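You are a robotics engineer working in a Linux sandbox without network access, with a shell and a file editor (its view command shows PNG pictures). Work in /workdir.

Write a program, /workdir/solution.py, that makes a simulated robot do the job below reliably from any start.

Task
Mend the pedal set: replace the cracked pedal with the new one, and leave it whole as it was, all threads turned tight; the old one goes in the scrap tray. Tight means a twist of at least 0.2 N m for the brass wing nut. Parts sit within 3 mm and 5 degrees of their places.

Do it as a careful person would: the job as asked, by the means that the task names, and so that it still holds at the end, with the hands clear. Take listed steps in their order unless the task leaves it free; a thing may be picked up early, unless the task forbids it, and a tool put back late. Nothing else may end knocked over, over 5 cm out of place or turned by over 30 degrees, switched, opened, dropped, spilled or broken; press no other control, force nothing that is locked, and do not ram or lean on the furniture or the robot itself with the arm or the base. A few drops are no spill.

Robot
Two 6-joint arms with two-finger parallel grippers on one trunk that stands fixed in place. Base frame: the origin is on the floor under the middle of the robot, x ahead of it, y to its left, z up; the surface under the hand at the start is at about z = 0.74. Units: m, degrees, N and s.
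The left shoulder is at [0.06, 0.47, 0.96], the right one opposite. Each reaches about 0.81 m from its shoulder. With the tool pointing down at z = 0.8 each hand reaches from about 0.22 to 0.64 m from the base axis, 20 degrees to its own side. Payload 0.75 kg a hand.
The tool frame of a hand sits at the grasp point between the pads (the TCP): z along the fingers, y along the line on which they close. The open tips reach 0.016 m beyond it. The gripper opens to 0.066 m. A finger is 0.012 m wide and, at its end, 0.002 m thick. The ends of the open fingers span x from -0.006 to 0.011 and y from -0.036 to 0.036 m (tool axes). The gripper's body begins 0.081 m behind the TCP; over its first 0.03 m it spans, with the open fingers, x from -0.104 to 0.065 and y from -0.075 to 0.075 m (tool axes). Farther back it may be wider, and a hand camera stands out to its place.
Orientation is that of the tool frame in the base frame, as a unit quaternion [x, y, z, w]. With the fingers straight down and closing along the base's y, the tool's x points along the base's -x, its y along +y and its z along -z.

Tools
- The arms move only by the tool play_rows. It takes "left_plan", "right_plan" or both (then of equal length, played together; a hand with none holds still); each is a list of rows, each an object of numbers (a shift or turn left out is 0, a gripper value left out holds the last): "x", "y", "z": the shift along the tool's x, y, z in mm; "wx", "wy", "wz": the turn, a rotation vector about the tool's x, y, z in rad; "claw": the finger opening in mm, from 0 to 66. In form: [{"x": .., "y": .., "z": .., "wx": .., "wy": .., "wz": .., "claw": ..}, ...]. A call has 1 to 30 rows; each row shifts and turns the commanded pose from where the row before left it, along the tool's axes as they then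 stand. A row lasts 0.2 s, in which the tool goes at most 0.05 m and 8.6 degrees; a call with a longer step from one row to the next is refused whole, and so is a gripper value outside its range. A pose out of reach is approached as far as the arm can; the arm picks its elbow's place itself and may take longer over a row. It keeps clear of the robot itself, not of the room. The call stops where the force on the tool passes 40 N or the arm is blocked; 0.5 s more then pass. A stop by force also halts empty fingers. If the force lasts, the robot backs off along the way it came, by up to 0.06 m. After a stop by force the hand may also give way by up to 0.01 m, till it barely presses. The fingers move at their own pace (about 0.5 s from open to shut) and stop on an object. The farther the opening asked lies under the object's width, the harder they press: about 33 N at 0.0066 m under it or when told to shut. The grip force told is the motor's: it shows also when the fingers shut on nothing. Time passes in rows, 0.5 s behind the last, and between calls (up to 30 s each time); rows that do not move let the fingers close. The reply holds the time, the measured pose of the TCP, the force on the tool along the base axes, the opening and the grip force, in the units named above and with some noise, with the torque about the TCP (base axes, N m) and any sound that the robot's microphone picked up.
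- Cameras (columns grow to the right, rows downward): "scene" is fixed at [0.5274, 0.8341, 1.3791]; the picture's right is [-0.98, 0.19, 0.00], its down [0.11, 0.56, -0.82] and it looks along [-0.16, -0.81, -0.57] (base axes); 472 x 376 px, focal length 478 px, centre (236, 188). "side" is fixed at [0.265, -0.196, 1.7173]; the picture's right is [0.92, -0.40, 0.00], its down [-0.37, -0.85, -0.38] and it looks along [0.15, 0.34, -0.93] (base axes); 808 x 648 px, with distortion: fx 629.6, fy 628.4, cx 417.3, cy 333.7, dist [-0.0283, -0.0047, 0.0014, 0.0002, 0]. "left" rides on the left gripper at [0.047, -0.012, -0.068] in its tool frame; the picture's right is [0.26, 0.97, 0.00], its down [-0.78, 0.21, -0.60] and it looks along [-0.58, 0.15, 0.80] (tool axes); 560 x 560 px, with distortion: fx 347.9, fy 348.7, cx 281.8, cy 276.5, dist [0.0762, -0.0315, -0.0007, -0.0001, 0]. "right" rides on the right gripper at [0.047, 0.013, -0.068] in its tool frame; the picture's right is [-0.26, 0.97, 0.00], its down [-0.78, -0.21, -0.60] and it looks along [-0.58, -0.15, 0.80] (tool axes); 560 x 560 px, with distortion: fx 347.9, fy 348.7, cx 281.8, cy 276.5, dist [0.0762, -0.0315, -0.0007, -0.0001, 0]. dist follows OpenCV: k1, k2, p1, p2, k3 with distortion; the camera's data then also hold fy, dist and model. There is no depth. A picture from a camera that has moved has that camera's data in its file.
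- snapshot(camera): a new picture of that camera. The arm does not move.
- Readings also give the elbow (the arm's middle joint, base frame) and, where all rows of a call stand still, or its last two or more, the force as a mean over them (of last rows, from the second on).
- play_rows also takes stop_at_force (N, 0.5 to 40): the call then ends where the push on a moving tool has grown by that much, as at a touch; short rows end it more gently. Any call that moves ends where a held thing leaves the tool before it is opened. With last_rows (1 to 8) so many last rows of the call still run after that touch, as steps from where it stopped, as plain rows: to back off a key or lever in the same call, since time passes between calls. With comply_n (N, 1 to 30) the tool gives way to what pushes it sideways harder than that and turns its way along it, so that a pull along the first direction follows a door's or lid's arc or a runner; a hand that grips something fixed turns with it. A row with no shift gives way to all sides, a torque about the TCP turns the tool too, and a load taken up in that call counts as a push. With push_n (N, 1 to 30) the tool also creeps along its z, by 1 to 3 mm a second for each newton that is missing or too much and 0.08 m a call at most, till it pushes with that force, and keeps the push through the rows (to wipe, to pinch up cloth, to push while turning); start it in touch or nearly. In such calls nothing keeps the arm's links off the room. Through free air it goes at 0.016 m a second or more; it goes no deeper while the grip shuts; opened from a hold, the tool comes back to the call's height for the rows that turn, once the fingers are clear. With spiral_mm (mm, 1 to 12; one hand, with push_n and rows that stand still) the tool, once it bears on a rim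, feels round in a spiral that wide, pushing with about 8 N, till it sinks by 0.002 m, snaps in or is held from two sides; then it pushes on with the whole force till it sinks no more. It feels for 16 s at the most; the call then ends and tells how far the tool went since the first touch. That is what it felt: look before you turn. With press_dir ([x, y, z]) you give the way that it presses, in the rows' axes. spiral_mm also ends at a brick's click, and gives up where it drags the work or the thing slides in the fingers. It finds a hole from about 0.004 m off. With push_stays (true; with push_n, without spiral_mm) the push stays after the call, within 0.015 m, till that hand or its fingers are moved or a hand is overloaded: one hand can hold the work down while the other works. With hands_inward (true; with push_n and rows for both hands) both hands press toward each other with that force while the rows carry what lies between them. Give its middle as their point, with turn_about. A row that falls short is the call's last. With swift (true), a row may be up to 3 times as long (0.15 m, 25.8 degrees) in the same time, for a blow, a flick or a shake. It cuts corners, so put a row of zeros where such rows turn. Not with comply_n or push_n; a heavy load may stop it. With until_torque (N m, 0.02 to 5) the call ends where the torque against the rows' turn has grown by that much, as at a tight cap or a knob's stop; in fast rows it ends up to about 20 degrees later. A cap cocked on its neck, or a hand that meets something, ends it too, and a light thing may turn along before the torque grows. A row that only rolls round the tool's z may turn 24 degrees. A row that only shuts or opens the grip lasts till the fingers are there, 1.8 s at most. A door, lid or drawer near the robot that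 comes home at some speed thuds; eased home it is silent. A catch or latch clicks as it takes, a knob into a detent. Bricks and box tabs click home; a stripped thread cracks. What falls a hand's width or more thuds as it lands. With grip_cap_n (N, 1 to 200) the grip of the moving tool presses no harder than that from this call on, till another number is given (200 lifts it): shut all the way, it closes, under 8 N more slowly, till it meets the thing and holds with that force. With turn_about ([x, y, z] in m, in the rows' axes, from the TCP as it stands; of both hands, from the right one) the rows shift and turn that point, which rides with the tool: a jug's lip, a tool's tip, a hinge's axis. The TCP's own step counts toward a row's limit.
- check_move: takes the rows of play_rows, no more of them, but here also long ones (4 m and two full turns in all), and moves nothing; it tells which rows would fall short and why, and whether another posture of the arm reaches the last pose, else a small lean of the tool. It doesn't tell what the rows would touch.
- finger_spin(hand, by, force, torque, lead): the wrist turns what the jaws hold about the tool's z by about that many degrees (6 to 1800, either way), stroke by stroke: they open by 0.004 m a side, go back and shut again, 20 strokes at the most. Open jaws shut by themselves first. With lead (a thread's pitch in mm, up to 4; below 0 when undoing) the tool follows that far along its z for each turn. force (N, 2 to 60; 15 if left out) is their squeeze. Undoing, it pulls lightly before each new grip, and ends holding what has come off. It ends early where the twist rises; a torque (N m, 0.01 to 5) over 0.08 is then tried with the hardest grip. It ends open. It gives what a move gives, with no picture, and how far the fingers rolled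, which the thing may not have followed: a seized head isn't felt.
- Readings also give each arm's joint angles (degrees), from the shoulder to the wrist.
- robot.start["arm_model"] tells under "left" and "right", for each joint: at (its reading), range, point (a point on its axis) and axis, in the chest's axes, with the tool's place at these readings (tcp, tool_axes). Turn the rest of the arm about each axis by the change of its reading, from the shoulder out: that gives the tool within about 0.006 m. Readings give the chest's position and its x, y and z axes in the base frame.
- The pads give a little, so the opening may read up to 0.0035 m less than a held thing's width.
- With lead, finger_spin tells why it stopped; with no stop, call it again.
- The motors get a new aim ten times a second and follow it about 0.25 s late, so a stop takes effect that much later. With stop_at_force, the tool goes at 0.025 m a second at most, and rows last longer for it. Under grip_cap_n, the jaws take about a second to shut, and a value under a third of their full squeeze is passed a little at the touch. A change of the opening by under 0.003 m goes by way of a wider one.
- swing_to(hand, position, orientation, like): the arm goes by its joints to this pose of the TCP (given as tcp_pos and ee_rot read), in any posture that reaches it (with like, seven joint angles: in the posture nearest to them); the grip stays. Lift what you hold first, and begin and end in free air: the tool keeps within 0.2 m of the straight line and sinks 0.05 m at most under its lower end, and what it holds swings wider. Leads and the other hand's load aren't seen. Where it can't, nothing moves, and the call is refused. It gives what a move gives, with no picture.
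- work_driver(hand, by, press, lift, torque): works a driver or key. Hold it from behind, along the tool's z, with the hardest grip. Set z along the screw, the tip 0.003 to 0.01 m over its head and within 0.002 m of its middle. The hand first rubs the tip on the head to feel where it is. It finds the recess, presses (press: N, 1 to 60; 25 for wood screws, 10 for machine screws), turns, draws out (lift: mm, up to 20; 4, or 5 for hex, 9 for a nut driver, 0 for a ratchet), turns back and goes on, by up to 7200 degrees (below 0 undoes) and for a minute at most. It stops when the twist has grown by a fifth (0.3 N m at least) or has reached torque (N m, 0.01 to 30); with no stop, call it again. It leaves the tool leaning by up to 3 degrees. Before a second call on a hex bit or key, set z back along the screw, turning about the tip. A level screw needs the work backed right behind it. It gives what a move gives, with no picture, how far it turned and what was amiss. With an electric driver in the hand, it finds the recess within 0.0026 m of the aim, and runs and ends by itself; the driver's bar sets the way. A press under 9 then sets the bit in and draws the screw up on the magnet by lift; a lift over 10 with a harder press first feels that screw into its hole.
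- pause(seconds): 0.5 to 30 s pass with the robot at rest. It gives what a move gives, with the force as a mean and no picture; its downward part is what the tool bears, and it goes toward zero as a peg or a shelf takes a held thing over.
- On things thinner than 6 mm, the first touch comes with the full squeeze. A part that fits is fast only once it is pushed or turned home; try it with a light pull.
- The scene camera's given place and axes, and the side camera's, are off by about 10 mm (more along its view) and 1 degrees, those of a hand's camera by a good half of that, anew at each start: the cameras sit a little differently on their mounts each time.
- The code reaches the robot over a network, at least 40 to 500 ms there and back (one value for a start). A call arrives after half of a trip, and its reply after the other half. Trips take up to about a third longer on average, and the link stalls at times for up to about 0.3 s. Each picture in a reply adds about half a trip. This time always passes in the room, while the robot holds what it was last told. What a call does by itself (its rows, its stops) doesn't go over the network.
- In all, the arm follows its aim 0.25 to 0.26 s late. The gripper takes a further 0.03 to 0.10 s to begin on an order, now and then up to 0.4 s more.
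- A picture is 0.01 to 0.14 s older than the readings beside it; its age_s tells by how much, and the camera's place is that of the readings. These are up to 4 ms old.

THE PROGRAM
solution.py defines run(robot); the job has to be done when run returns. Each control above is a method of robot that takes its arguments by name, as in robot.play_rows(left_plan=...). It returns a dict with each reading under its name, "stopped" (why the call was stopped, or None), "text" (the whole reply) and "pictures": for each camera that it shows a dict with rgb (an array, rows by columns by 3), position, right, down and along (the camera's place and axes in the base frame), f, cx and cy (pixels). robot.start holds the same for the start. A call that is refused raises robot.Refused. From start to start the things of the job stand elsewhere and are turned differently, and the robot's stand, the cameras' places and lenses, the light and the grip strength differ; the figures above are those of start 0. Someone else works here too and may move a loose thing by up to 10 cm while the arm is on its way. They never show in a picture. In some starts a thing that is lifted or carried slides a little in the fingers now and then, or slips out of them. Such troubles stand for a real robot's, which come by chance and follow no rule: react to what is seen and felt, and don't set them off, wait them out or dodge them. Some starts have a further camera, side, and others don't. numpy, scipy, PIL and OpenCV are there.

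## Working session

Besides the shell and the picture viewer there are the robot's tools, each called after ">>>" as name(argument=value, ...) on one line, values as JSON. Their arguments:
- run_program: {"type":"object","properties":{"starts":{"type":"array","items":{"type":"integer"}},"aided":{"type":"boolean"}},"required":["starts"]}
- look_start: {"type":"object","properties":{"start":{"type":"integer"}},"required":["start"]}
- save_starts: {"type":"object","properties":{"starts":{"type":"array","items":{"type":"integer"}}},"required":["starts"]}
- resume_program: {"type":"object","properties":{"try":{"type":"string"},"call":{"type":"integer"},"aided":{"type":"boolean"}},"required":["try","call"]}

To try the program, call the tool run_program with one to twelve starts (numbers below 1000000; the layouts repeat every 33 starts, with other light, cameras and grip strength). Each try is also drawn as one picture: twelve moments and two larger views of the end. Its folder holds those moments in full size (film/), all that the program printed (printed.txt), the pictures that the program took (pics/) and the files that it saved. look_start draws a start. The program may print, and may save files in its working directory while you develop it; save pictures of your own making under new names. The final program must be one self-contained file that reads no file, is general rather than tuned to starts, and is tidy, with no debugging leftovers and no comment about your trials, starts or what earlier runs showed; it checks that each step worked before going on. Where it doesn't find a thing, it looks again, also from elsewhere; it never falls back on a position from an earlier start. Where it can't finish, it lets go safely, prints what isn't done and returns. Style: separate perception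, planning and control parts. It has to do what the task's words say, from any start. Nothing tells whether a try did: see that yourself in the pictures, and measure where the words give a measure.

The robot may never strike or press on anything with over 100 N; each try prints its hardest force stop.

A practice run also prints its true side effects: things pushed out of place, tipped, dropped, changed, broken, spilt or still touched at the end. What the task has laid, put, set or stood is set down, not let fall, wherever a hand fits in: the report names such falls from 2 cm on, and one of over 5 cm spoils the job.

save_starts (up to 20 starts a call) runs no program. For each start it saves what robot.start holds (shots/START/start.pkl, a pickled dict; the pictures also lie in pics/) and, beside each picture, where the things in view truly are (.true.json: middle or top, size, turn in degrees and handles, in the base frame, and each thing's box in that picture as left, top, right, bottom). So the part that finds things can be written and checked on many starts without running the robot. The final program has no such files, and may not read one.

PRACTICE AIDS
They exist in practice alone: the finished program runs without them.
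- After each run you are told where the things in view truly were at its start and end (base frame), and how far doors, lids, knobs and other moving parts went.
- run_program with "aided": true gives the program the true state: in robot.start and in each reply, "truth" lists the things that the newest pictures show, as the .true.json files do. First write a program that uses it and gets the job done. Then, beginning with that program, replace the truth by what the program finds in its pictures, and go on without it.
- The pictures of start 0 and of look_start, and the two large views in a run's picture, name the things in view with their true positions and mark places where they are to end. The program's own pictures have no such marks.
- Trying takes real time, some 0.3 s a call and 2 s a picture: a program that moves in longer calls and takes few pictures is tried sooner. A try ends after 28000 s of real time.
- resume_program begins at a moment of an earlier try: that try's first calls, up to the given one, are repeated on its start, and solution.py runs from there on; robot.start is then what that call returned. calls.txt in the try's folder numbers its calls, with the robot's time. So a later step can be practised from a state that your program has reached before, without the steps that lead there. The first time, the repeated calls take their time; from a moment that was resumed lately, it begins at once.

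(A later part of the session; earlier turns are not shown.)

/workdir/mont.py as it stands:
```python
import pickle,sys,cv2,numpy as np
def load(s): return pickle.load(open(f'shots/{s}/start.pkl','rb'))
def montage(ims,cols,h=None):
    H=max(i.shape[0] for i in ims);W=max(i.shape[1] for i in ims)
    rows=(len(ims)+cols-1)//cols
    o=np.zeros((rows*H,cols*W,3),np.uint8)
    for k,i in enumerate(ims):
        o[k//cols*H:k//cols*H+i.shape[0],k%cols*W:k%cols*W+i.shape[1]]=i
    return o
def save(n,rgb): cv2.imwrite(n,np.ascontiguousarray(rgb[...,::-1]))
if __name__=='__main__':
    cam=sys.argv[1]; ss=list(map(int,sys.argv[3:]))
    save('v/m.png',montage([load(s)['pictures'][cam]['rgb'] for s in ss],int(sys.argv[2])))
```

>>> run_program(starts=[68,77,78,79,80,81,82,83,85,86,87,88])

```text
start 68: the program ran to its end; ended at 1613 s after 947 calls; force stops 0; side effects: none; picture: runs/046_start68/film.png
truly, at the start (base frame, m): pedal housing middle [0.437, 0.146, 0.783], turned -125.0 degrees; left pedal middle [0.452, 0.217, 0.779], turned -125.0 degrees; middle pedal middle [0.413, 0.163, 0.779], turned -125.0 degrees; new pedal middle [0.453, -0.074, 0.75], turned -82.0 degrees; housing cover middle [0.438, 0.146, 0.815], turned -125.0 degrees; brass wing nut middle [0.505, 0.211, 0.822], turned -125.0 degrees; brass wing nut middle [0.399, 0.061, 0.822], turned -125.0 degrees; cracked pedal middle [0.375, 0.109, 0.779], turned -125.0 degrees; brass scrap top [0.427, -0.252, 0.744], turned -90.0 degrees; scrap tray middle [0.427, -0.252, 0.754], turned -90.0 degrees; hammer rest rail middle [0.432, 0.442, 0.748], turned -1.0 degrees; felt hammer head middle [0.339, 0.515, 0.779], turned -90.0 degrees; felt hammer head middle [0.339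, 0.547, 0.779], turned -90.0 degrees; felt hammer head middle [0.339, 0.579, 0.779], turned -90.0 degrees; leaflet middle [0.74, 0.013, 0.873], turned -85.0 degrees; felt hammer head middle [0.339, 0.611, 0.779], turned -90.0 degrees
truly, at the end (base frame, m): pedal housing middle [0.439, 0.147, 0.783], turned -126.0 degrees; left pedal middle [0.454, 0.219, 0.779], turned -126.0 degrees; middle pedal middle [0.415, 0.164, 0.779], turned -126.0 degrees; new pedal middle [0.375, 0.109, 0.779], turned -125.0 degrees; housing cover middle [0.439, 0.147, 0.815], turned -126.0 degrees; brass wing nut middle [0.507, 0.211, 0.822], turned -26.0 degrees; brass wing nut middle [0.4, 0.061, 0.822], turned -103.0 degrees; cracked pedal middle [0.428, -0.249, 0.754], turned -90.0 degrees; brass scrap top [0.427, -0.252, 0.744], turned -90.0 degrees; felt hammer head middle [0.339, 0.515, 0.779], turned -90.0 degrees; white mailer left front ear middle [0.268, -0.514, 0.741], turned to -0.0 degrees (shut 90.0, open 0.0); white mailer left wall top middle [0.355, -0.475, 0.741], turned to 0.0 degrees (shut 90.0, open 0.0); white mailer left inner wall middle [0.355, -0.443, 0.741], turned to 0.0 degrees (shut 90.0, open 0.0); white mailer left outer wall middle [0.355, -0.507, 0.741], turned to -0.0 degrees (shut 90.0, open 0.0); felt hammer head middle [0.339, 0.611, 0.779], turned -90.0 degrees; head rack middle [0.335, 0.595, 0.761], turned -90.0 degrees
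truly, parts that move: white mailer left front ear turns from 90 (shut) to 0 (open) degrees: -0 at the start, -0 to -0 on the way, -0 at the end; white mailer left wall top turns from 90 (shut) to 0 (open) degrees: 0 at the start, 0 to 0 on the way, 0 at the end; white mailer left inner wall turns from 90 (shut) to 0 (open) degrees: 0 at the start, 0 to 0 on the way, 0 at the end; white mailer left outer wall turns from 90 (shut) to 0 (open) degrees: -0 at the start, -0 to -0 on the way, -0 at the end; white mailer left back ear turns from 90 (shut) to 0 (open) degrees: 0 at the start, 0 to 0 on the way, 0 at the end; white mailer front wall turns from 90 (shut) to 0 (open) degrees: 0 at the start, 0 to 0 on the way, 0 at the end
The pedal set is mended, and the cracked pedal is in the scrap tray.

start 77: the program ran to its end; ended at 278 s after 135 calls; force stops 0; side effects: none; picture: runs/046_start77/film.png
truly, at the start (base frame, m): pedal housing middle [0.44, 0.079, 0.783], turned -61.0 degrees; left pedal middle [0.382, 0.123, 0.779], turned -61.0 degrees; middle pedal middle [0.414, 0.065, 0.779], turned -61.0 degrees; new pedal middle [0.384, -0.145, 0.75], turned -95.0 degrees; housing cover middle [0.44, 0.079, 0.815], turned -61.0 degrees; brass wing nut middle [0.412, 0.169, 0.822], turned -61.0 degrees; brass wing nut middle [0.5, 0.007, 0.822], turned -61.0 degrees; cracked pedal middle [0.445, 0.007, 0.779], turned -61.0 degrees; brass scrap top [0.427, -0.302, 0.744], turned -90.0 degrees; scrap tray middle [0.427, -0.302, 0.754], turned -90.0 degrees; leaflet middle [0.739, -0.061, 0.873], turned -89.0 degrees; white mailer left inner wall middle [0.355, -0.493, 0.741], turned to 0.0 degrees (shut 90.0, open 0.0); hammer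 rest rail middle [0.432, 0.392, 0.748], turned -1.0 degrees; felt hammer head middle [0.338, 0.465, 0.779], turned -90.0 degrees; white mailer left wall top middle [0.355, -0.525, 0.741], turned to 0.0 degrees (shut 90.0, open 0.0)
truly, at the end (base frame, m): pedal housing middle [0.347, 0.024, 0.783], turned -89.0 degrees; left pedal middle [0.317, 0.09, 0.779], turned -89.0 degrees; middle pedal middle [0.318, 0.023, 0.779], turned -89.0 degrees; new pedal middle [0.381, -0.16, 0.75], turned -104.0 degrees; housing cover middle [0.347, 0.024, 0.815], turned -89.0 degrees; brass wing nut middle [0.364, 0.116, 0.822], turned -89.0 degrees; brass wing nut middle [0.366, -0.068, 0.822], turned -89.0 degrees; cracked pedal middle [0.318, -0.043, 0.779], turned -89.0 degrees; brass scrap top [0.427, -0.302, 0.744], turned -90.0 degrees; felt hammer head middle [0.338, 0.561, 0.779], turned -90.0 degrees; felt hammer head middle [0.338, 0.593, 0.779], turned -90.0 degrees; head rack middle [0.334, 0.545, 0.761], turned -90.0 degrees; white mailer left inner wall middle [0.355, -0.493, 0.741], turned to 0.0 degrees (shut 90.0, open 0.0); felt hammer head middle [0.338, 0.625, 0.779], turned -90.0 degrees; white mailer left wall top middle [0.355, -0.525, 0.741], turned to 0.0 degrees (shut 90.0, open 0.0); white mailer left front ear middle [0.269, -0.564, 0.741], turned to -0.0 degrees (shut 90.0, open 0.0)
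truly, parts that move: white mailer left inner wall turns from 90 (shut) to 0 (open) degrees: 0 at the start, 0 to 0 on the way, 0 at the end; white mailer left wall top turns from 90 (shut) to 0 (open) degrees: 0 at the start, 0 to 0 on the way, 0 at the end; white mailer left front ear turns from 90 (shut) to 0 (open) degrees: -0 at the start, -0 to -0 on the way, -0 at the end; white mailer left outer wall turns from 90 (shut) to 0 (open) degrees: -0 at the start, -0 to -0 on the way, -0 at the end; white mailer left back ear turns from 90 (shut) to 0 (open) degrees: 0 at the start, 0 to 0 on the way, 0 at the end; white mailer front wall turns from 90 (shut) to 0 (open) degrees: 0 at the start, 0 to 0 on the way, 0 at the end
again: the new pedal is not where it should be
Stopped: the new pedal is out of reach. Not done: draw the pedal set and the new pedal within reach; find room for the parts; take off the left nut; take off the right nut; take off the cover; take off the bar; put the cracked pedal in the scrap tray; put in the new pedal; put in the bar; put in the cover; screw on the left nut; screw on the right nut; slide the pedal set back to where it stood.

start 78: the program ran to its end; ended at 1842 s after 947 calls; force stops 0; side effects: none; picture: runs/046_start78/film.png
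truly, at the start (base frame, m): pedal housing middle [0.531, 0.121, 0.783], turned -66.0 degrees; left pedal middle [0.477, 0.169, 0.779], turned -66.0 degrees; middle pedal middle [0.504, 0.109, 0.779], turned -66.0 degrees; new pedal middle [0.41, -0.147, 0.75], turned -114.0 degrees; housing cover middle [0.531, 0.121, 0.815], turned -66.0 degrees; brass wing nut middle [0.51, 0.212, 0.822], turned -66.0 degrees; brass wing nut middle [0.586, 0.045, 0.822], turned -66.0 degrees; cracked pedal middle [0.531, 0.048, 0.779], turned -66.0 degrees; brass scrap top [0.477, -0.302, 0.744], turned -90.0 degrees; scrap tray middle [0.477, -0.302, 0.754], turned -90.0 degrees; hammer rest rail middle [0.482, 0.392, 0.748], turned -1.0 degrees; felt hammer head middle [0.389, 0.465, 0.779], turned -90.0 degrees; felt hammer head middle [0.389, 0.497, 0.779], turned -90.0 degrees; felt hammer head middle [0.389, 0.529, 0.779], turned -90.0 degrees; felt hammer head middle [0.389, 0.561, 0.779], turned -90.0 degrees; head rack middle [0.385, 0.545, 0.761], turned -90.0 degrees
truly, at the end (base frame, m): pedal housing middle [0.53, 0.123, 0.783], turned -66.0 degrees; left pedal middle [0.475, 0.172, 0.779], turned -66.0 degrees; middle pedal middle [0.502, 0.111, 0.779], turned -66.0 degrees; new pedal middle [0.529, 0.05, 0.779], turned -66.0 degrees; housing cover middle [0.531, 0.123, 0.815], turned -66.0 degrees; brass wing nut middle [0.509, 0.214, 0.822], turned -172.0 degrees; brass wing nut middle [0.584, 0.046, 0.822], turned -44.0 degrees; cracked pedal middle [0.479, -0.3, 0.754], turned -90.0 degrees; brass scrap top [0.478, -0.303, 0.744], turned -90.0 degrees; felt hammer head middle [0.389, 0.497, 0.779], turned -90.0 degrees; felt hammer head middle [0.389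, 0.465, 0.779], turned -90.0 degrees; felt hammer head middle [0.389, 0.529, 0.779], turned -90.0 degrees; felt hammer head middle [0.389, 0.561, 0.779], turned -90.0 degrees; head rack middle [0.385, 0.545, 0.761], turned -90.0 degrees; white mailer left front ear middle [0.318, -0.564, 0.741], turned to -0.0 degrees (shut 90.0, open 0.0); white mailer left inner wall middle [0.405, -0.493, 0.741], turned to 0.0 degrees (shut 90.0, open 0.0)
truly, parts that move: white mailer left front ear turns from 90 (shut) to 0 (open) degrees: -0 at the start, -0 to -0 on the way, -0 at the end; white mailer left inner wall turns from 90 (shut) to 0 (open) degrees: 0 at the start, 0 to 0 on the way, 0 at the end; white mailer left wall top turns from 90 (shut) to 0 (open) degrees: 0 at the start, 0 to 0 on the way, 0 at the end; white mailer left outer wall turns from 90 (shut) to 0 (open) degrees: -0 at the start, -0 to -0 on the way, -0 at the end; white mailer front wall turns from 90 (shut) to 0 (open) degrees: 0 at the start, 0 to 0 on the way, 0 at the end; white mailer left back ear turns from 90 (shut) to 0 (open) degrees: 0 at the start, 0 to 0 on the way, 0 at the end
The pedal set is mended, and the cracked pedal is in the scrap tray.

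start 79: the program ran to its end; ended at 1523 s after 882 calls; force stops 0; side effects: none; picture: runs/046_start79/film.png
truly, at the start (base frame, m): pedal housing middle [0.475, 0.104, 0.783], turned -105.0 degrees; left pedal middle [0.463, 0.176, 0.779], turned -105.0 degrees; middle pedal middle [0.446, 0.112, 0.779], turned -105.0 degrees; new pedal middle [0.42, -0.197, 0.75], turned -122.0 degrees; housing cover middle [0.475, 0.104, 0.815], turned -105.0 degrees; brass wing nut middle [0.516, 0.189, 0.822], turned -105.0 degrees; brass wing nut middle [0.469, 0.011, 0.822], turned -105.0 degrees; cracked pedal middle [0.429, 0.048, 0.779], turned -105.0 degrees; brass scrap top [0.477, -0.352, 0.744], turned -90.0 degrees; scrap tray middle [0.477, -0.352, 0.754], turned -90.0 degrees; felt hammer head middle [0.389, 0.415, 0.779], turned -90.0 degrees; hammer rest rail middle [0.482, 0.342, 0.748], turned -1.0 degrees; felt hammer head middle [0.389, 0.447, 0.779], turned -90.0 degrees; felt hammer head middle [0.389, 0.479, 0.779], turned -90.0 degrees
truly, at the end (base frame, m): pedal housing middle [0.475, 0.107, 0.783], turned -105.0 degrees; left pedal middle [0.464, 0.178, 0.779], turned -105.0 degrees; middle pedal middle [0.447, 0.114, 0.779], turned -105.0 degrees; new pedal middle [0.429, 0.05, 0.779], turned -105.0 degrees; housing cover middle [0.476, 0.106, 0.815], turned -105.0 degrees; brass wing nut middle [0.517, 0.191, 0.822], turned -87.0 degrees; brass wing nut middle [0.469, 0.013, 0.822], turned -95.0 degrees; cracked pedal middle [0.482, -0.35, 0.754], turned -90.0 degrees; brass scrap top [0.477, -0.352, 0.744], turned -90.0 degrees; felt hammer head middle [0.389, 0.479, 0.779], turned -90.0 degrees; felt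 hammer head middle [0.389, 0.447, 0.779], turned -90.0 degrees; felt hammer head middle [0.389, 0.511, 0.779], turned -90.0 degrees; felt hammer head middle [0.389, 0.415, 0.779], turned -90.0 degrees; felt hammer head middle [0.389, 0.543, 0.779], turned -90.0 degrees; felt hammer head middle [0.389, 0.575, 0.779], turned -90.0 degrees; head rack middle [0.385, 0.495, 0.761], turned -90.0 degrees
truly, parts that move: white mailer left inner wall turns from 90 (shut) to 0 (open) degrees: 0 at the start, 0 to 0 on the way, 0 at the end; white mailer left front ear turns from 90 (shut) to 0 (open) degrees: -0 at the start, -0 to -0 on the way, -0 at the end; white mailer left wall top turns from 90 (shut) to 0 (open) degrees: 0 at the start, 0 to 0 on the way, 0 at the end; white mailer left outer wall turns from 90 (shut) to 0 (open) degrees: -0 at the start, -0 to -0 on the way, -0 at the end; white mailer left back ear turns from 90 (shut) to 0 (open) degrees: 0 at the start, 0 to 0 on the way, 0 at the end; white mailer front wall turns from 90 (shut) to 0 (open) degrees: 0 at the start, 0 to 0 on the way, 0 at the end
The pedal set is mended, and the cracked pedal is in the scrap tray.

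start 80: the program ran to its end; ended at 1660 s after 870 calls; force stops 0; side effects: none; picture: runs/046_start80/film.png
truly, at the start (base frame, m): pedal housing middle [0.482, 0.19, 0.783], turned -57.0 degrees; left pedal middle [0.42, 0.23, 0.779], turned -57.0 degrees; middle pedal middle [0.457, 0.174, 0.779], turned -57.0 degrees; new pedal middle [0.511, -0.068, 0.75], turned -83.0 degrees; housing cover middle [0.482, 0.19, 0.815], turned -57.0 degrees; brass wing nut middle [0.447, 0.277, 0.822], turned -57.0 degrees; brass wing nut middle [0.547, 0.123, 0.822], turned -57.0 degrees; cracked pedal middle [0.493, 0.119, 0.779], turned -57.0 degrees; brass scrap top [0.427, -0.252, 0.744], turned -90.0 degrees; hammer rest rail middle [0.432, 0.442, 0.748], turned -1.0 degrees; felt hammer head middle [0.339, 0.515, 0.779], turned -90.0 degrees; felt hammer head middle [0.339, 0.547, 0.779], turned -90.0 degrees; felt hammer head middle [0.339, 0.579, 0.779], turned -90.0 degrees; scrap tray middle [0.427, -0.252, 0.754], turned -90.0 degrees; felt hammer head middle [0.339, 0.611, 0.779], turned -90.0 degrees; hammer jig middle [0.502, 0.63, 0.828], turned -90.0 degrees
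truly, at the end (base frame, m): pedal housing middle [0.482, 0.192, 0.783], turned -57.0 degrees; left pedal middle [0.421, 0.232, 0.779], turned -57.0 degrees; middle pedal middle [0.457, 0.176, 0.779], turned -57.0 degrees; new pedal middle [0.493, 0.121, 0.779], turned -58.0 degrees; housing cover middle [0.483, 0.192, 0.815], turned -57.0 degrees; brass wing nut middle [0.447, 0.279, 0.822], turned -129.0 degrees; brass wing nut middle [0.547, 0.125, 0.822], turned -29.0 degrees; cracked pedal middle [0.427, -0.251, 0.754], turned -90.0 degrees; brass scrap top [0.427, -0.252, 0.744], turned -90.0 degrees; felt hammer head middle [0.339, 0.515, 0.779], turned -90.0 degrees; felt hammer head middle [0.339, 0.547, 0.779], turned -90.0 degrees; felt hammer head middle [0.339, 0.579, 0.779], turned -90.0 degrees; white mailer left front ear middle [0.268, -0.514, 0.741], turned to -0.0 degrees (shut 90.0, open 0.0); felt hammer head middle [0.339, 0.611, 0.779], turned -90.0 degrees; white mailer left wall top middle [0.355, -0.475, 0.741], turned to 0.0 degrees (shut 90.0, open 0.0); white mailer left inner wall middle [0.355, -0.443, 0.741], turned to 0.0 degrees (shut 90.0, open 0.0)
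truly, parts that move: white mailer left front ear turns from 90 (shut) to 0 (open) degrees: -0 at the start, -0 to -0 on the way, -0 at the end; white mailer left wall top turns from 90 (shut) to 0 (open) degrees: 0 at the start, 0 to 0 on the way, 0 at the end; white mailer left inner wall turns from 90 (shut) to 0 (open) degrees: 0 at the start, 0 to 0 on the way, 0 at the end; white mailer left outer wall turns from 90 (shut) to 0 (open) degrees: -0 at the start, -0 to -0 on the way, -0 at the end; white mailer left back ear turns from 90 (shut) to 0 (open) degrees: 0 at the start, 0 to 0 on the way, 0 at the end; white mailer front wall turns from 90 (shut) to 0 (open) degrees: 0 at the start, 0 to 0 on the way, 0 at the end
The pedal set is mended, and the cracked pedal is in the scrap tray.

start 81: the program ran to its end; ended at 1388 s after 778 calls; force stops 1, the hardest at 40 N; side effects: none; picture: runs/046_start81/film.png
truly, at the start (base frame, m): pedal housing middle [0.481, 0.089, 0.783], turned -111.0 degrees; left pedal middle [0.477, 0.162, 0.779], turned -111.0 degrees; middle pedal middle [0.453, 0.1, 0.779], turned -111.0 degrees; new pedal middle [0.354, -0.153, 0.75], turned -100.0 degrees; housing cover middle [0.481, 0.089, 0.815], turned -111.0 degrees; brass wing nut middle [0.531, 0.168, 0.822], turned -111.0 degrees; brass wing nut middle [0.465, -0.003, 0.822], turned -111.0 degrees; cracked pedal middle [0.429, 0.038, 0.779], turned -111.0 degrees; brass scrap top [0.427, -0.302, 0.744], turned -90.0 degrees; scrap tray middle [0.427, -0.302, 0.754], turned -90.0 degrees; hammer rest rail middle [0.432, 0.392, 0.748], turned -1.0 degrees; felt hammer head middle [0.339, 0.465, 0.779], turned -90.0 degrees
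truly, at the end (base frame, m): pedal housing middle [0.351, 0.025, 0.783], turned -91.0 degrees; left pedal middle [0.322, 0.092, 0.779], turned -91.0 degrees; middle pedal middle [0.321, 0.025, 0.779], turned -91.0 degrees; new pedal middle [0.321, -0.04, 0.779], turned -91.0 degrees; keeper bar middle [0.378, 0.35, 0.752], turned -3.0 degrees; housing cover middle [0.399, 0.24, 0.759], turned 179.0 degrees; brass wing nut middle [0.519, 0.343, 0.749], turned -1.0 degrees; brass wing nut middle [0.363, -0.213, 0.749], turned 179.0 degrees; cracked pedal middle [0.427, -0.301, 0.754], turned -90.0 degrees; brass scrap top [0.427, -0.302, 0.744], turned -90.0 degrees; felt hammer head middle [0.339, 0.465, 0.779], turned -90.0 degrees; felt hammer head middle [0.339, 0.497, 0.779], turned -90.0 degrees; felt hammer head middle [0.339, 0.529, 0.779], turned -90.0 degrees; felt hammer head middle [0.339, 0.561, 0.779], turned -90.0 degrees; felt hammer head middle [0.339, 0.593, 0.779], turned -90.0 degrees; head rack middle [0.335, 0.545, 0.761], turned -90.0 degrees
truly, parts that move: white mailer left inner wall turns from 90 (shut) to 0 (open) degrees: 0 at the start, 0 to 0 on the way, 0 at the end; white mailer left wall top turns from 90 (shut) to 0 (open) degrees: 0 at the start, 0 to 0 on the way, 0 at the end; white mailer left front ear turns from 90 (shut) to 0 (open) degrees: -0 at the start, -0 to -0 on the way, -0 at the end; white mailer left outer wall turns from 90 (shut) to 0 (open) degrees: -0 at the start, -0 to -0 on the way, -0 at the end; white mailer left back ear turns from 90 (shut) to 0 (open) degrees: 0 at the start, 0 to 0 on the way, 0 at the end; white mailer front wall turns from 90 (shut) to 0 (open) degrees: 0 at the start, 0 to 0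 on the way, 0 at the end; white mailer left lid wing turns from 90 (shut) to 0 (open) degrees: 0 at the start, 0 to 0 on the way, 0 at the end
again: the fingers did not get the bar
again: the bar is not where it should be
again: the bar is not where it should be
again: the bar is not where it should be
again: the fingers do not get round the bar
again: the fingers do not get round the bar
again: the fingers do not get round the bar
again: the bar is not where it should be
Stopped: the bar is not where it should be. Not done: put in the bar; put in the cover; screw on the left nut; screw on the right nut; slide the pedal set back to where it stood.

start 82: the program ran to its end; ended at 1599 s after 857 calls; force stops 0; side effects: none; picture: runs/046_start82/film.png
truly, at the start (base frame, m): pedal housing middle [0.516, 0.205, 0.783], turned -64.0 degrees; left pedal middle [0.46, 0.252, 0.779], turned -64.0 degrees; middle pedal middle [0.489, 0.192, 0.779], turned -64.0 degrees; new pedal middle [0.486, -0.066, 0.75], turned -78.0 degrees; housing cover middle [0.516, 0.206, 0.815], turned -64.0 degrees; brass wing nut middle [0.492, 0.296, 0.822], turned -64.0 degrees; brass wing nut middle [0.573, 0.131, 0.822], turned -64.0 degrees; cracked pedal middle [0.518, 0.133, 0.779], turned -64.0 degrees; brass scrap top [0.427, -0.302, 0.744], turned -90.0 degrees; felt hammer head middle [0.339, 0.465, 0.779], turned -90.0 degrees; hammer rest rail middle [0.432, 0.392, 0.748], turned -1.0 degrees; felt hammer head middle [0.339, 0.497, 0.779], turned -90.0 degrees; scrap tray middle [0.427, -0.302, 0.754], turned -90.0 degrees; felt hammer head middle [0.339, 0.529, 0.779], turned -90.0 degrees; felt hammer head middle [0.339, 0.561, 0.779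], turned -90.0 degrees; head rack middle [0.335, 0.545, 0.761], turned -90.0 degrees
truly, at the end (base frame, m): pedal housing middle [0.516, 0.206, 0.783], turned -64.0 degrees; left pedal middle [0.46, 0.252, 0.779], turned -64.0 degrees; middle pedal middle [0.489, 0.193, 0.779], turned -64.0 degrees; new pedal middle [0.518, 0.133, 0.779], turned -64.0 degrees; housing cover middle [0.517, 0.206, 0.815], turned -64.0 degrees; brass wing nut middle [0.492, 0.297, 0.822], turned 30.0 degrees; brass wing nut middle [0.573, 0.131, 0.822], turned -37.0 degrees; cracked pedal middle [0.431, -0.301, 0.754], turned -90.0 degrees; brass scrap top [0.427, -0.302, 0.744], turned -90.0 degrees; felt hammer head middle [0.339, 0.497, 0.779], turned -90.0 degrees; felt hammer head middle [0.339, 0.465, 0.779], turned -90.0 degrees; felt hammer head middle [0.339, 0.529, 0.779], turned -90.0 degrees; felt hammer head middle [0.339, 0.561, 0.779], turned -90.0 degrees; felt hammer head middle [0.339, 0.593, 0.779], turned -90.0 degrees; head rack middle [0.335, 0.545, 0.761], turned -90.0 degrees; white mailer left inner wall middle [0.355, -0.493, 0.741], turned to 0.0 degrees (shut 90.0, open 0.0)
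truly, parts that move: white mailer left inner wall turns from 90 (shut) to 0 (open) degrees: 0 at the start, 0 to 0 on the way, 0 at the end; white mailer left wall top turns from 90 (shut) to 0 (open) degrees: 0 at the start, 0 to 0 on the way, 0 at the end; white mailer left front ear turns from 90 (shut) to 0 (open) degrees: -0 at the start, -0 to -0 on the way, -0 at the end; white mailer left outer wall turns from 90 (shut) to 0 (open) degrees: -0 at the start, -0 to -0 on the way, -0 at the end; white mailer left back ear turns from 90 (shut) to 0 (open) degrees: 0 at the start, 0 to 0 on the way, 0 at the end; white mailer front wall turns from 90 (shut) to 0 (open) degrees: 0 at the start, 0 to 0 on the way, 0 at the end
The pedal set is mended, and the cracked pedal is in the scrap tray.

start 83: the program ran to its end; ended at 1573 s after 984 calls; force stops 1, the hardest at 40 N; side effects: none; picture: runs/046_start83/film.png
truly, at the start (base frame, m): pedal housing middle [0.518, 0.22, 0.783], turned -143.0 degrees; left pedal middle [0.553, 0.284, 0.779], turned -143.0 degrees; middle pedal middle [0.5, 0.244, 0.779], turned -143.0 degrees; new pedal middle [0.482, -0.044, 0.75], turned 101.0 degrees; housing cover middle [0.518, 0.22, 0.815], turned -143.0 degrees; brass wing nut middle [0.602, 0.262, 0.822], turned -143.0 degrees; brass wing nut middle [0.456, 0.15, 0.822], turned -143.0 degrees; cracked pedal middle [0.447, 0.204, 0.779], turned -143.0 degrees; brass scrap top [0.427, -0.202, 0.744], turned -90.0 degrees; hammer rest rail middle [0.432, 0.492, 0.748], turned -1.0 degrees; felt hammer head middle [0.338, 0.565, 0.779], turned -90.0 degrees; scrap tray middle [0.427, -0.202, 0.754], turned -90.0 degrees; felt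 hammer head middle [0.338, 0.597, 0.779], turned -90.0 degrees; felt hammer head middle [0.338, 0.629, 0.779], turned -90.0 degrees; felt hammer head middle [0.338, 0.661, 0.779], turned -90.0 degrees
truly, at the end (base frame, m): pedal housing middle [0.519, 0.22, 0.783], turned -143.0 degrees; left pedal middle [0.555, 0.285, 0.779], turned -142.0 degrees; middle pedal middle [0.501, 0.244, 0.779], turned -143.0 degrees; new pedal middle [0.449, 0.204, 0.779], turned -142.0 degrees; housing cover middle [0.519, 0.219, 0.815], turned -143.0 degrees; brass wing nut middle [0.603, 0.262, 0.822], turned -98.0 degrees; brass wing nut middle [0.457, 0.15, 0.822], turned -119.0 degrees; cracked pedal middle [0.427, -0.202, 0.754], turned -90.0 degrees; brass scrap top [0.427, -0.202, 0.744], turned -90.0 degrees; felt hammer head middle [0.338, 0.565, 0.779], turned -90.0 degrees; white mailer left front ear middle [0.268, -0.464, 0.741], turned to -0.0 degrees (shut 90.0, open 0.0); felt hammer head middle [0.338, 0.597, 0.779], turned -90.0 degrees; white mailer left outer wall middle [0.355, -0.457, 0.741], turned to -0.0 degrees (shut 90.0, open 0.0); white mailer left wall top middle [0.355, -0.425, 0.741], turned to 0.0 degrees (shut 90.0, open 0.0); white mailer left inner wall middle [0.355, -0.393, 0.741], turned to 0.0 degrees (shut 90.0, open 0.0); felt hammer head middle [0.338, 0.629, 0.779], turned -90.0 degrees
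truly, parts that move: white mailer left inner wall turns from 90 (shut) to 0 (open) degrees: 0 at the start, 0 to 0 on the way, 0 at the end; white mailer left back ear turns from 90 (shut) to 0 (open) degrees: 0 at the start, 0 to 0 on the way, 0 at the end; white mailer left lid wing turns from 90 (shut) to 0 (open) degrees: 0 at the start, 0 to 0 on the way, 0 at the end; white mailer lid turns from 90 (shut) to 0 (open) degrees: -0 at the start, -0 to -0 on the way, -0 at the end; white mailer left wall top turns from 90 (shut) to 0 (open) degrees: 0 at the start, 0 to 0 on the way, 0 at the end; white mailer tuck flap turns from 90 (shut) to 0 (open) degrees: -0 at the start, -0 to -0 on the way, -0 at the end; white mailer left outer wall turns from 90 (shut) to 0 (open) degrees: -0 at the start, -0 to -0 on the way, -0 at the end; white mailer left front ear turns from 90 (shut) to 0 (open) degrees: -0 at the start, -0 to -0 on the way, -0 at the end
The pedal set is mended, and the cracked pedal is in the scrap tray.

start 85: the program ran to its end; ended at 1777 s after 991 calls; force stops 0; side effects: none; picture: runs/046_start85/film.png
truly, at the start (base frame, m): pedal housing middle [0.482, 0.076, 0.783], turned -107.0 degrees; left pedal middle [0.473, 0.148, 0.779], turned -107.0 degrees; middle pedal middle [0.454, 0.085, 0.779], turned -107.0 degrees; new pedal middle [0.452, -0.149, 0.75], turned -82.0 degrees; housing cover middle [0.482, 0.076, 0.815], turned -107.0 degrees; brass wing nut middle [0.526, 0.159, 0.822], turned -107.0 degrees; brass wing nut middle [0.473, -0.017, 0.822], turned -107.0 degrees; cracked pedal middle [0.435, 0.021, 0.779], turned -107.0 degrees; brass scrap top [0.427, -0.302, 0.744], turned -90.0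 degrees; scrap tray middle [0.427, -0.302, 0.754], turned -90.0 degrees; hammer rest rail middle [0.432, 0.392, 0.748], turned -1.0 degrees; white mailer left inner wall middle [0.355, -0.493, 0.741], turned to 0.0 degrees (shut 90.0, open 0.0)
truly, at the end (base frame, m): pedal housing middle [0.484, 0.076, 0.783], turned -107.0 degrees; left pedal middle [0.475, 0.148, 0.779], turned -107.0 degrees; middle pedal middle [0.455, 0.084, 0.779], turned -106.0 degrees; new pedal middle [0.435, 0.02, 0.779], turned -107.0 degrees; housing cover middle [0.484, 0.076, 0.815], turned -107.0 degrees; brass wing nut middle [0.528, 0.158, 0.822], turned 173.0 degrees; brass wing nut middle [0.474, -0.017, 0.822], turned -107.0 degrees; cracked pedal middle [0.427, -0.301, 0.754], turned -90.0 degrees; brass scrap top [0.427, -0.302, 0.744], turned -90.0 degrees; felt hammer head middle [0.339, 0.529, 0.779], turned -90.0 degrees; felt hammer head middle [0.339, 0.561, 0.779], turned -90.0 degrees; felt hammer head middle [0.339, 0.593, 0.779], turned -90.0 degrees; head rack middle [0.335, 0.545, 0.761], turned -90.0 degrees; white mailer left inner wall middle [0.355, -0.493, 0.741], turned to 0.0 degrees (shut 90.0, open 0.0); white mailer left wall top middle [0.355, -0.525, 0.741], turned to 0.0 degrees (shut 90.0, open 0.0); white mailer left front ear middle [0.268, -0.564, 0.741], turned to -0.0 degrees (shut 90.0, open 0.0)
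truly, parts that move: white mailer left inner wall turns from 90 (shut) to 0 (open) degrees: 0 at the start, 0 to 0 on the way, 0 at the end; white mailer left wall top turns from 90 (shut) to 0 (open) degrees: 0 at the start, 0 to 0 on the way, 0 at the end; white mailer left front ear turns from 90 (shut) to 0 (open) degrees: -0 at the start, -0 to -0 on the way, -0 at the end; white mailer left outer wall turns from 90 (shut) to 0 (open) degrees: -0 at the start, -0 to -0 on the way, -0 at the end; white mailer left back ear turns from 90 (shut) to 0 (open) degrees: 0 at the start, 0 to 0 on the way, 0 at the end; white mailer front wall turns from 90 (shut) to 0 (open) degrees: 0 at the start, 0 to 0 on the way, 0 at the end
The pedal set is mended, and the cracked pedal is in the scrap tray.

start 86: the program ran to its end; ended at 1548 s after 952 calls; force stops 0; side effects: none; picture: runs/046_start86/film.png
truly, at the start (base frame, m): pedal housing middle [0.57, 0.217, 0.783], turned -123.0 degrees; left pedal middle [0.582, 0.289, 0.779], turned -123.0 degrees; middle pedal middle [0.545, 0.233, 0.779], turned -123.0 degrees; new pedal middle [0.453, -0.011, 0.75], turned 84.0 degrees; housing cover middle [0.57, 0.217, 0.815], turned -123.0 degrees; brass wing nut middle [0.636, 0.284, 0.822], turned -123.0 degrees; brass wing nut middle [0.535, 0.13, 0.822], turned -123.0 degrees; cracked pedal middle [0.509, 0.178, 0.779], turned -123.0 degrees; brass scrap top [0.477, -0.202, 0.744], turned -90.0 degrees; scrap tray middle [0.477, -0.202, 0.754], turned -90.0 degrees; hammer rest rail middle [0.482, 0.492, 0.748], turned -1.0 degrees; white mailer left inner wall middle [0.405, -0.393, 0.741], turned to 0.0 degrees (shut 90.0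, open 0.0); felt hammer head middle [0.389, 0.565, 0.779], turned -90.0 degrees; white mailer left wall top middle [0.405, -0.425, 0.741], turned to 0.0 degrees (shut 90.0, open 0.0); felt hammer head middle [0.389, 0.597, 0.779], turned -90.0 degrees
truly, at the end (base frame, m): pedal housing middle [0.569, 0.217, 0.783], turned -123.0 degrees; left pedal middle [0.581, 0.289, 0.779], turned -123.0 degrees; middle pedal middle [0.545, 0.233, 0.779], turned -123.0 degrees; new pedal middle [0.508, 0.177, 0.779], turned -124.0 degrees; housing cover middle [0.569, 0.216, 0.815], turned -123.0 degrees; brass wing nut middle [0.635, 0.283, 0.822], turned 144.0 degrees; brass wing nut middle [0.534, 0.13, 0.822], turned 83.0 degrees; cracked pedal middle [0.478, -0.203, 0.754], turned -90.0 degrees; brass scrap top [0.477, -0.202, 0.744], turned -90.0 degrees; felt hammer head middle [0.389, 0.565, 0.779], turned -90.0 degrees; white mailer left front ear middle [0.318, -0.464, 0.741], turned to -0.0 degrees (shut 90.0, open 0.0); felt hammer head middle [0.389, 0.597, 0.779], turned -90.0 degrees; white mailer left outer wall middle [0.405, -0.457, 0.741], turned to -0.0 degrees (shut 90.0, open 0.0); felt hammer head middle [0.389, 0.629, 0.779], turned -90.0 degrees; white mailer left wall top middle [0.405, -0.425, 0.741], turned to 0.0 degrees (shut 90.0, open 0.0); white mailer front wall middle [0.317, -0.58, 0.741], turned to 0.0 degrees (shut 90.0, open 0.0)
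truly, parts that move: white mailer left inner wall turns from 90 (shut) to 0 (open) degrees: 0 at the start, 0 to 0 on the way, 0 at the end; white mailer left wall top turns from 90 (shut) to 0 (open) degrees: 0 at the start, 0 to 0 on the way, 0 at the end; white mailer left front ear turns from 90 (shut) to 0 (open) degrees: -0 at the start, -0 to -0 on the way, -0 at the end; white mailer left outer wall turns from 90 (shut) to 0 (open) degrees: -0 at the start, -0 to -0 on the way, -0 at the end; white mailer front wall turns from 90 (shut) to 0 (open) degrees: 0 at the start, 0 to 0 on the way, 0 at the end; white mailer left back ear turns from 90 (shut) to 0 (open) degrees: 0 at the start, 0 to 0 on the way, 0 at the end
The pedal set is mended, and the cracked pedal is in the scrap tray.

start 87: the program ran to its end; ended at 1567 s after 940 calls; force stops 0; side effects: none; picture: runs/046_start87/film.png
truly, at the start (base frame, m): pedal housing middle [0.467, 0.107, 0.783], turned -51.0 degrees; left pedal middle [0.402, 0.14, 0.779], turned -51.0 degrees; middle pedal middle [0.444, 0.089, 0.779], turned -51.0 degrees; new pedal middle [0.529, -0.135, 0.75], turned -97.0 degrees; housing cover middle [0.467, 0.108, 0.815], turned -51.0 degrees; brass wing nut middle [0.423, 0.19, 0.822], turned -51.0 degrees; brass wing nut middle [0.539, 0.047, 0.822], turned -51.0 degrees; cracked pedal middle [0.486, 0.037, 0.779], turned -51.0 degrees; brass scrap top [0.477, -0.252, 0.744], turned -90.0 degrees; scrap tray middle [0.477, -0.252, 0.754], turned -90.0 degrees; hammer rest rail middle [0.482, 0.442, 0.748], turned -1.0 degrees; felt hammer head middle [0.389, 0.515, 0.779], turned -90.0 degrees; felt hammer head middle [0.389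, 0.547, 0.779], turned -90.0 degrees; felt hammer head middle [0.389, 0.579, 0.779], turned -90.0 degrees; white mailer left inner wall middle [0.405, -0.443, 0.741], turned to 0.0 degrees (shut 90.0, open 0.0); felt hammer head middle [0.389, 0.611, 0.779], turned -90.0 degrees
truly, at the end (base frame, m): pedal housing middle [0.468, 0.109, 0.783], turned -51.0 degrees; left pedal middle [0.403, 0.143, 0.779], turned -51.0 degrees; middle pedal middle [0.445, 0.091, 0.779], turned -52.0 degrees; new pedal middle [0.485, 0.039, 0.779], turned -52.0 degrees; housing cover middle [0.467, 0.11, 0.815], turned -51.0 degrees; brass wing nut middle [0.424, 0.192, 0.822], turned -165.0 degrees; brass wing nut middle [0.54, 0.049, 0.822], turned -24.0 degrees; cracked pedal middle [0.479, -0.251, 0.754], turned -90.0 degrees; brass scrap top [0.477, -0.252, 0.744], turned -90.0 degrees; felt hammer head middle [0.389, 0.515, 0.779], turned -90.0 degrees; felt hammer head middle [0.389, 0.547, 0.779], turned -90.0 degrees; white mailer left front ear middle [0.318, -0.514, 0.741], turned to -0.0 degrees (shut 90.0, open 0.0); felt hammer head middle [0.389, 0.579, 0.779], turned -90.0 degrees; felt hammer head middle [0.389, 0.611, 0.779], turned -90.0 degrees; white mailer left wall top middle [0.405, -0.475, 0.741], turned to 0.0 degrees (shut 90.0, open 0.0); white mailer left inner wall middle [0.405, -0.443, 0.741], turned to 0.0 degrees (shut 90.0, open 0.0)
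truly, parts that move: white mailer left inner wall turns from 90 (shut) to 0 (open) degrees: 0 at the start, 0 to 0 on the way, 0 at the end; white mailer left front ear turns from 90 (shut) to 0 (open) degrees: -0 at the start, -0 to -0 on the way, -0 at the end; white mailer left wall top turns from 90 (shut) to 0 (open) degrees: 0 at the start, 0 to 0 on the way, 0 at the end; white mailer left outer wall turns from 90 (shut) to 0 (open) degrees: -0 at the start, -0 to -0 on the way, -0 at the end; white mailer front wall turns from 90 (shut) to 0 (open) degrees: 0 at the start, 0 to 0 on the way, 0 at the end; white mailer left back ear turns from 90 (shut) to 0 (open) degrees: 0 at the start, 0 to 0 on the way, 0 at the end
again: the new pedal is not where it should be
The pedal set is mended, and the cracked pedal is in the scrap tray.

start 88: the program ran to its end; ended at 1764 s after 1011 calls; force stops 0; side effects: none; picture: runs/046_start88/film.png
truly, at the start (base frame, m): pedal housing middle [0.56, 0.174, 0.783], turned -146.0 degrees; left pedal middle [0.598, 0.236, 0.779], turned -146.0 degrees; middle pedal middle [0.543, 0.199, 0.779], turned -146.0 degrees; new pedal middle [0.601, -0.036, 0.75], turned 90.0 degrees; housing cover middle [0.56, 0.174, 0.815], turned -146.0 degrees; brass wing nut middle [0.646, 0.21, 0.822], turned -146.0 degrees; brass wing nut middle [0.494, 0.108, 0.822], turned -146.0 degrees; cracked pedal middle [0.488, 0.162, 0.779], turned -146.0 degrees; brass scrap top [0.527, -0.252, 0.744], turned -90.0 degrees; scrap tray middle [0.527, -0.252, 0.754], turned -90.0 degrees; felt hammer head middle [0.439, 0.515, 0.779], turned -90.0 degrees; felt hammer head middle [0.439, 0.547, 0.779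], turned -90.0 degrees; hammer rest rail middle [0.532, 0.442, 0.748], turned -1.0 degrees; felt hammer head middle [0.439, 0.579, 0.779], turned -90.0 degrees; felt hammer head middle [0.439, 0.611, 0.779], turned -90.0 degrees; head rack middle [0.435, 0.595, 0.761], turned -90.0 degrees
truly, at the end (base frame, m): pedal housing middle [0.56, 0.174, 0.783], turned -146.0 degrees; left pedal middle [0.6, 0.236, 0.779], turned -147.0 degrees; middle pedal middle [0.544, 0.199, 0.779], turned -146.0 degrees; new pedal middle [0.488, 0.161, 0.779], turned -146.0 degrees; housing cover middle [0.56, 0.173, 0.815], turned -146.0 degrees; brass wing nut middle [0.647, 0.21, 0.822], turned 123.0 degrees; brass wing nut middle [0.494, 0.107, 0.822], turned -121.0 degrees; cracked pedal middle [0.528, -0.253, 0.754], turned -90.0 degrees; brass scrap top [0.527, -0.252, 0.744], turned -90.0 degrees; felt hammer head middle [0.439, 0.515, 0.779], turned -90.0 degrees; white mailer left front ear middle [0.368, -0.514, 0.741], turned to -0.0 degrees (shut 90.0, open 0.0); felt hammer head middle [0.439, 0.547, 0.779], turned -90.0 degrees; felt hammer head middle [0.439, 0.579, 0.779], turned -90.0 degrees; white mailer left wall top middle [0.455, -0.475, 0.741], turned to 0.0 degrees (shut 90.0, open 0.0); white mailer left inner wall middle [0.455, -0.443, 0.741], turned to 0.0 degrees (shut 90.0, open 0.0); white mailer left outer wall middle [0.455, -0.507, 0.741], turned to -0.0 degrees (shut 90.0, open 0.0)
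truly, parts that move: white mailer left front ear turns from 90 (shut) to 0 (open) degrees: -0 at the start, -0 to -0 on the way, -0 at the end; white mailer left wall top turns from 90 (shut) to 0 (open) degrees: 0 at the start, 0 to 0 on the way, 0 at the end; white mailer left inner wall turns from 90 (shut) to 0 (open) degrees: 0 at the start, 0 to 0 on the way, 0 at the end; white mailer left outer wall turns from 90 (shut) to 0 (open) degrees: -0 at the start, -0 to -0 on the way, -0 at the end; white mailer front wall turns from 90 (shut) to 0 (open) degrees: 0 at the start, 0 to 0 on the way, 0 at the end; white mailer left back ear turns from 90 (shut) to 0 (open) degrees: 0 at the start, 0 to 0 on the way, 0 at the end
The pedal set is mended, and the cracked pedal is in the scrap tray.
```

```bash
cd /workdir; cmp solution.py final_v3.py && echo same; cat pv.py; for s in 77 81; do ls runs/046_start$s/pics | tr '\n' ' ' | cut -c1-2600; echo; done; head -5 runs/046_start77/calls.txt | cut -c1-200
```

```text
same
# pv.py scale run_dir first last
import sys,glob,cv2,numpy as np
from mont import montage,save,load
z=float(sys.argv[1]); d=sys.argv[2]; a,b=int(sys.argv[3]),int(sys.argv[4]); ims=[]
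fs=sorted((int(f.split('/')[-1].split('_')[0]),f) for f in glob.glob(d+'/pics/*_[lr]*.png'))
for n,f in fs:
    if a<=n<=b:
        im=cv2.resize(cv2.imread(f)[...,::-1],None,fx=z,fy=z,interpolation=cv2.INTER_AREA).copy(); cv2.putText(im,str(n),(4,14),0,.5,(0,255,0),1); ims.append(im)
save('v/m.png',montage(ims,max(1,int(1600/ims[0].shape[1]))))
000_left.json 000_left.png 000_right.json 000_right.png 000_scene.json 000_scene.png 000_side.json 000_side.png 004_left.json 004_left.png 007_left.json 007_left.png 009_left.json 009_left.png 011_left.json 011_left.png 015_left.json 015_left.png 017_left.json 017_left.png 020_left.json 020_left.png 025_right.json 025_right.png 029_right.json 029_right.png 031_right.json 031_right.png 033_right.json 033_right.png 036_right.json 036_right.png 039_right.json 039_right.png 041_right.json 041_right.png 044_right.json 044_right.png 046_right.json 046_right.png 052_left.json 052_left.png 056_right.json 056_right.png 061_right.json 061_right.png 064_right.json 064_right.png 082_right.json 082_right.png 090_right.json 090_right.png 093_right.json 093_right.png 095_right.json 095_right.png 099_right.json 099_right.png 104_left.json 104_left.png 119_left.json 119_left.png 127_left.json 127_left.png 130_left.json 130_left.png 132_left.json 132_left.png 134_left.json 134_left.png 137_left.json 137_left.png 141_left.json 141_left.png 145_right.json 145_right.png 147_right.json 147_right.png 149_right.json 149_right.png 151_right.json 151_right.png 154_right.json 154_right.png 156_right.json 156_right.png 158_right.json 158_right.png 

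000_left.json 000_left.png 000_right.json 000_right.png 000_scene.json 000_scene.png 000_side.json 000_side.png 004_left.json 004_left.png 007_left.json 007_left.png 009_left.json 009_left.png 011_left.json 011_left.png 014_left.json 014_left.png 016_left.json 016_left.png 018_left.json 018_left.png 023_right.json 023_right.png 026_right.json 026_right.png 028_right.json 028_right.png 031_right.json 031_right.png 033_right.json 033_right.png 037_right.json 037_right.png 039_right.json 039_right.png 042_right.json 042_right.png 044_right.json 044_right.png 049_left.json 049_left.png 055_right.json 055_right.png 061_right.json 061_right.png 064_right.json 064_right.png 071_right.json 071_right.png 074_right.json 074_right.png 076_right.json 076_right.png 078_right.json 078_right.png 089_right.json 089_right.png 094_left.json 094_left.png 102_left.json 102_left.png 109_left.json 109_left.png 114_left.json 114_left.png 118_right.json 118_right.png 120_right.json 120_right.png 122_right.json 122_right.png 125_right.json 125_right.png 128_right.json 128_right.png 130_right.json 130_right.png 133_right.json 133_right.png 135_right.json 135_right.png 141_left.json 141_left.png 145_left.json 145_left.png 147_left.json 147_left.png 150_left.json 150_left.png 298_left.json 298_left.png 303_left.json 303_left.png 317_right.json 317_right.png 426_right.json 426_right.png 428_right.json 428_right.png 437_left.json 437_left.png 452_left.json 452_left.png 454_left.json 454_left.png 457_left.json 457_left.png 467_left.json 467_left.png 479_left.json 479_left.png 482_left.json 482_left.png 492_right.json 492_right.png 494_right.json 494_right.png 498_right.json 498_right.png 514_right.json 514_right.png 516_right.json 516_right.png 519_right.json 519_right.png 521_right.json 521_right.png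 528_right.json 528_right.png 530_right.json 530_right.png 532_right.json 532_right.png 535_right.json 535_right.png 550_right.json 550_right.png 552_right.json 552_right.png 554_right.json 554_right.png 556_right.json 556_right.png 566_right.json 566_right.png 569_right.json 569_right.png 571_right.json 571_right.png 576_right.json 576_right.png 579_right.json 579_right.png 585_left.json 585_left.png 587_left.json 587_left.png 590_left.json 590_left.png 601_left.json 601_left.png 603_left.json 603_left.png 605_left.json 605_left.png 607_left.json 607_left.png 611_left.json 611_left.png 613_left.json 613_left.png 615_left.json 615_left.png 619_left.json 619_left.png 621_left.json 621_left.png 624_left.json 624_left.png 628_left.json 628_left.png 636_left.json 636_left.png 638_left.json 63

1 4.8 s play_rows
2 7.6 s play_rows
3 7.8 s snapshot
4 13.5 s play_rows
5 13.6 s snapshot
```

View /workdir/runs/046_start77/film.png

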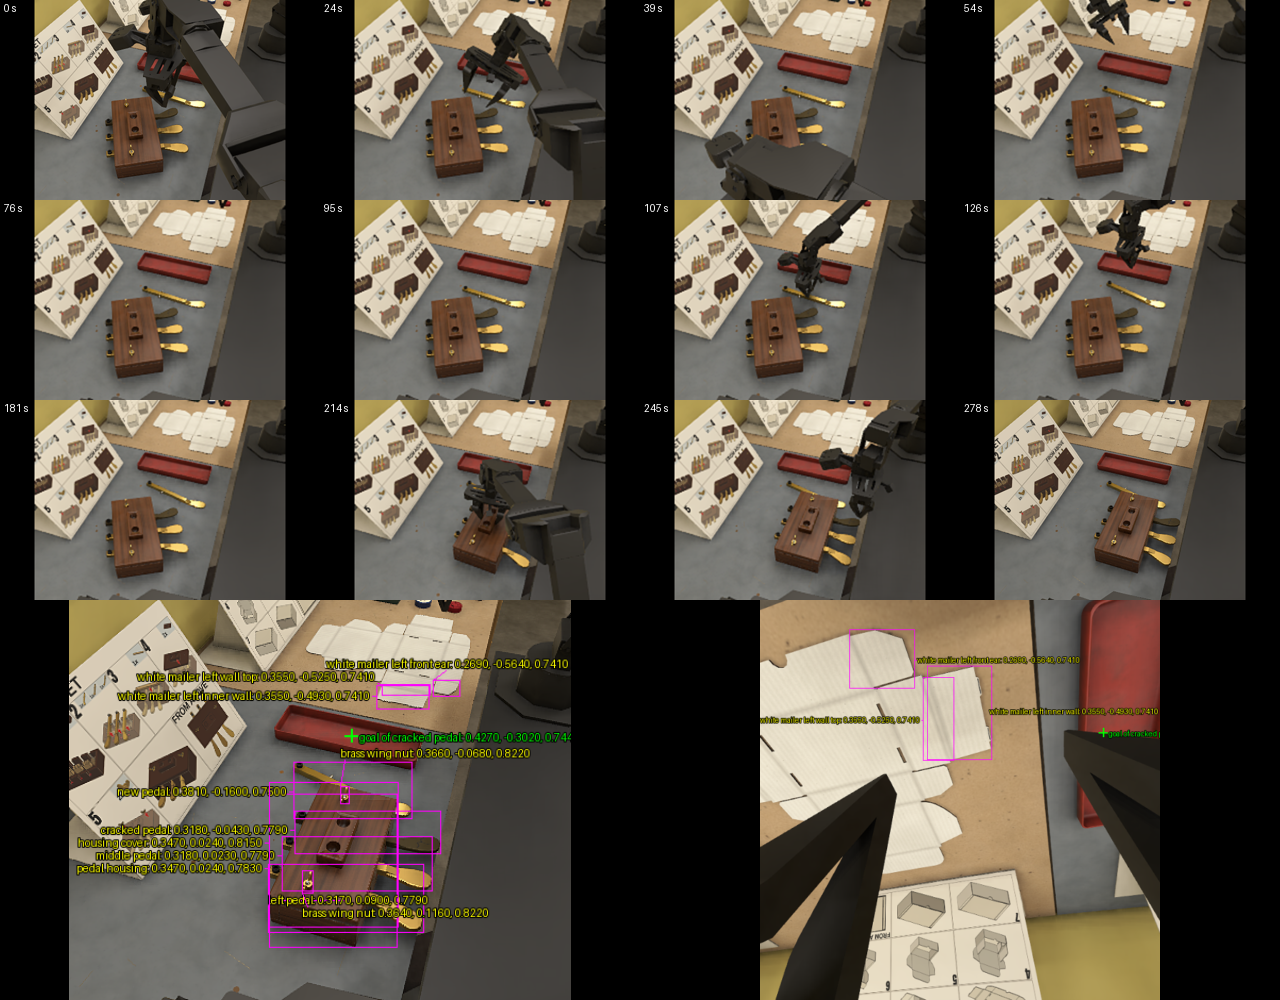

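```bash
cd /workdir && python3 pv.py 0.45 runs/046_start77 61 158 && cp v/m.png v/a77.png && python3 pv.py 0.4 runs/046_start81 585 999 && cp v/m.png v/a81.png; awk '{print}' runs/046_start77/calls.txt | awk 'NR>1{d=$2-p; if(d>6) print $0, d} {p=$2}' | tail -22
```

```text
10 24.3 s play_rows 6.7
17 39.0 s play_rows 8.5
37 76.4 s play_rows 6.1
45 101.5 s play_rows 6.1
79 180.9 s play_rows 35.7
```

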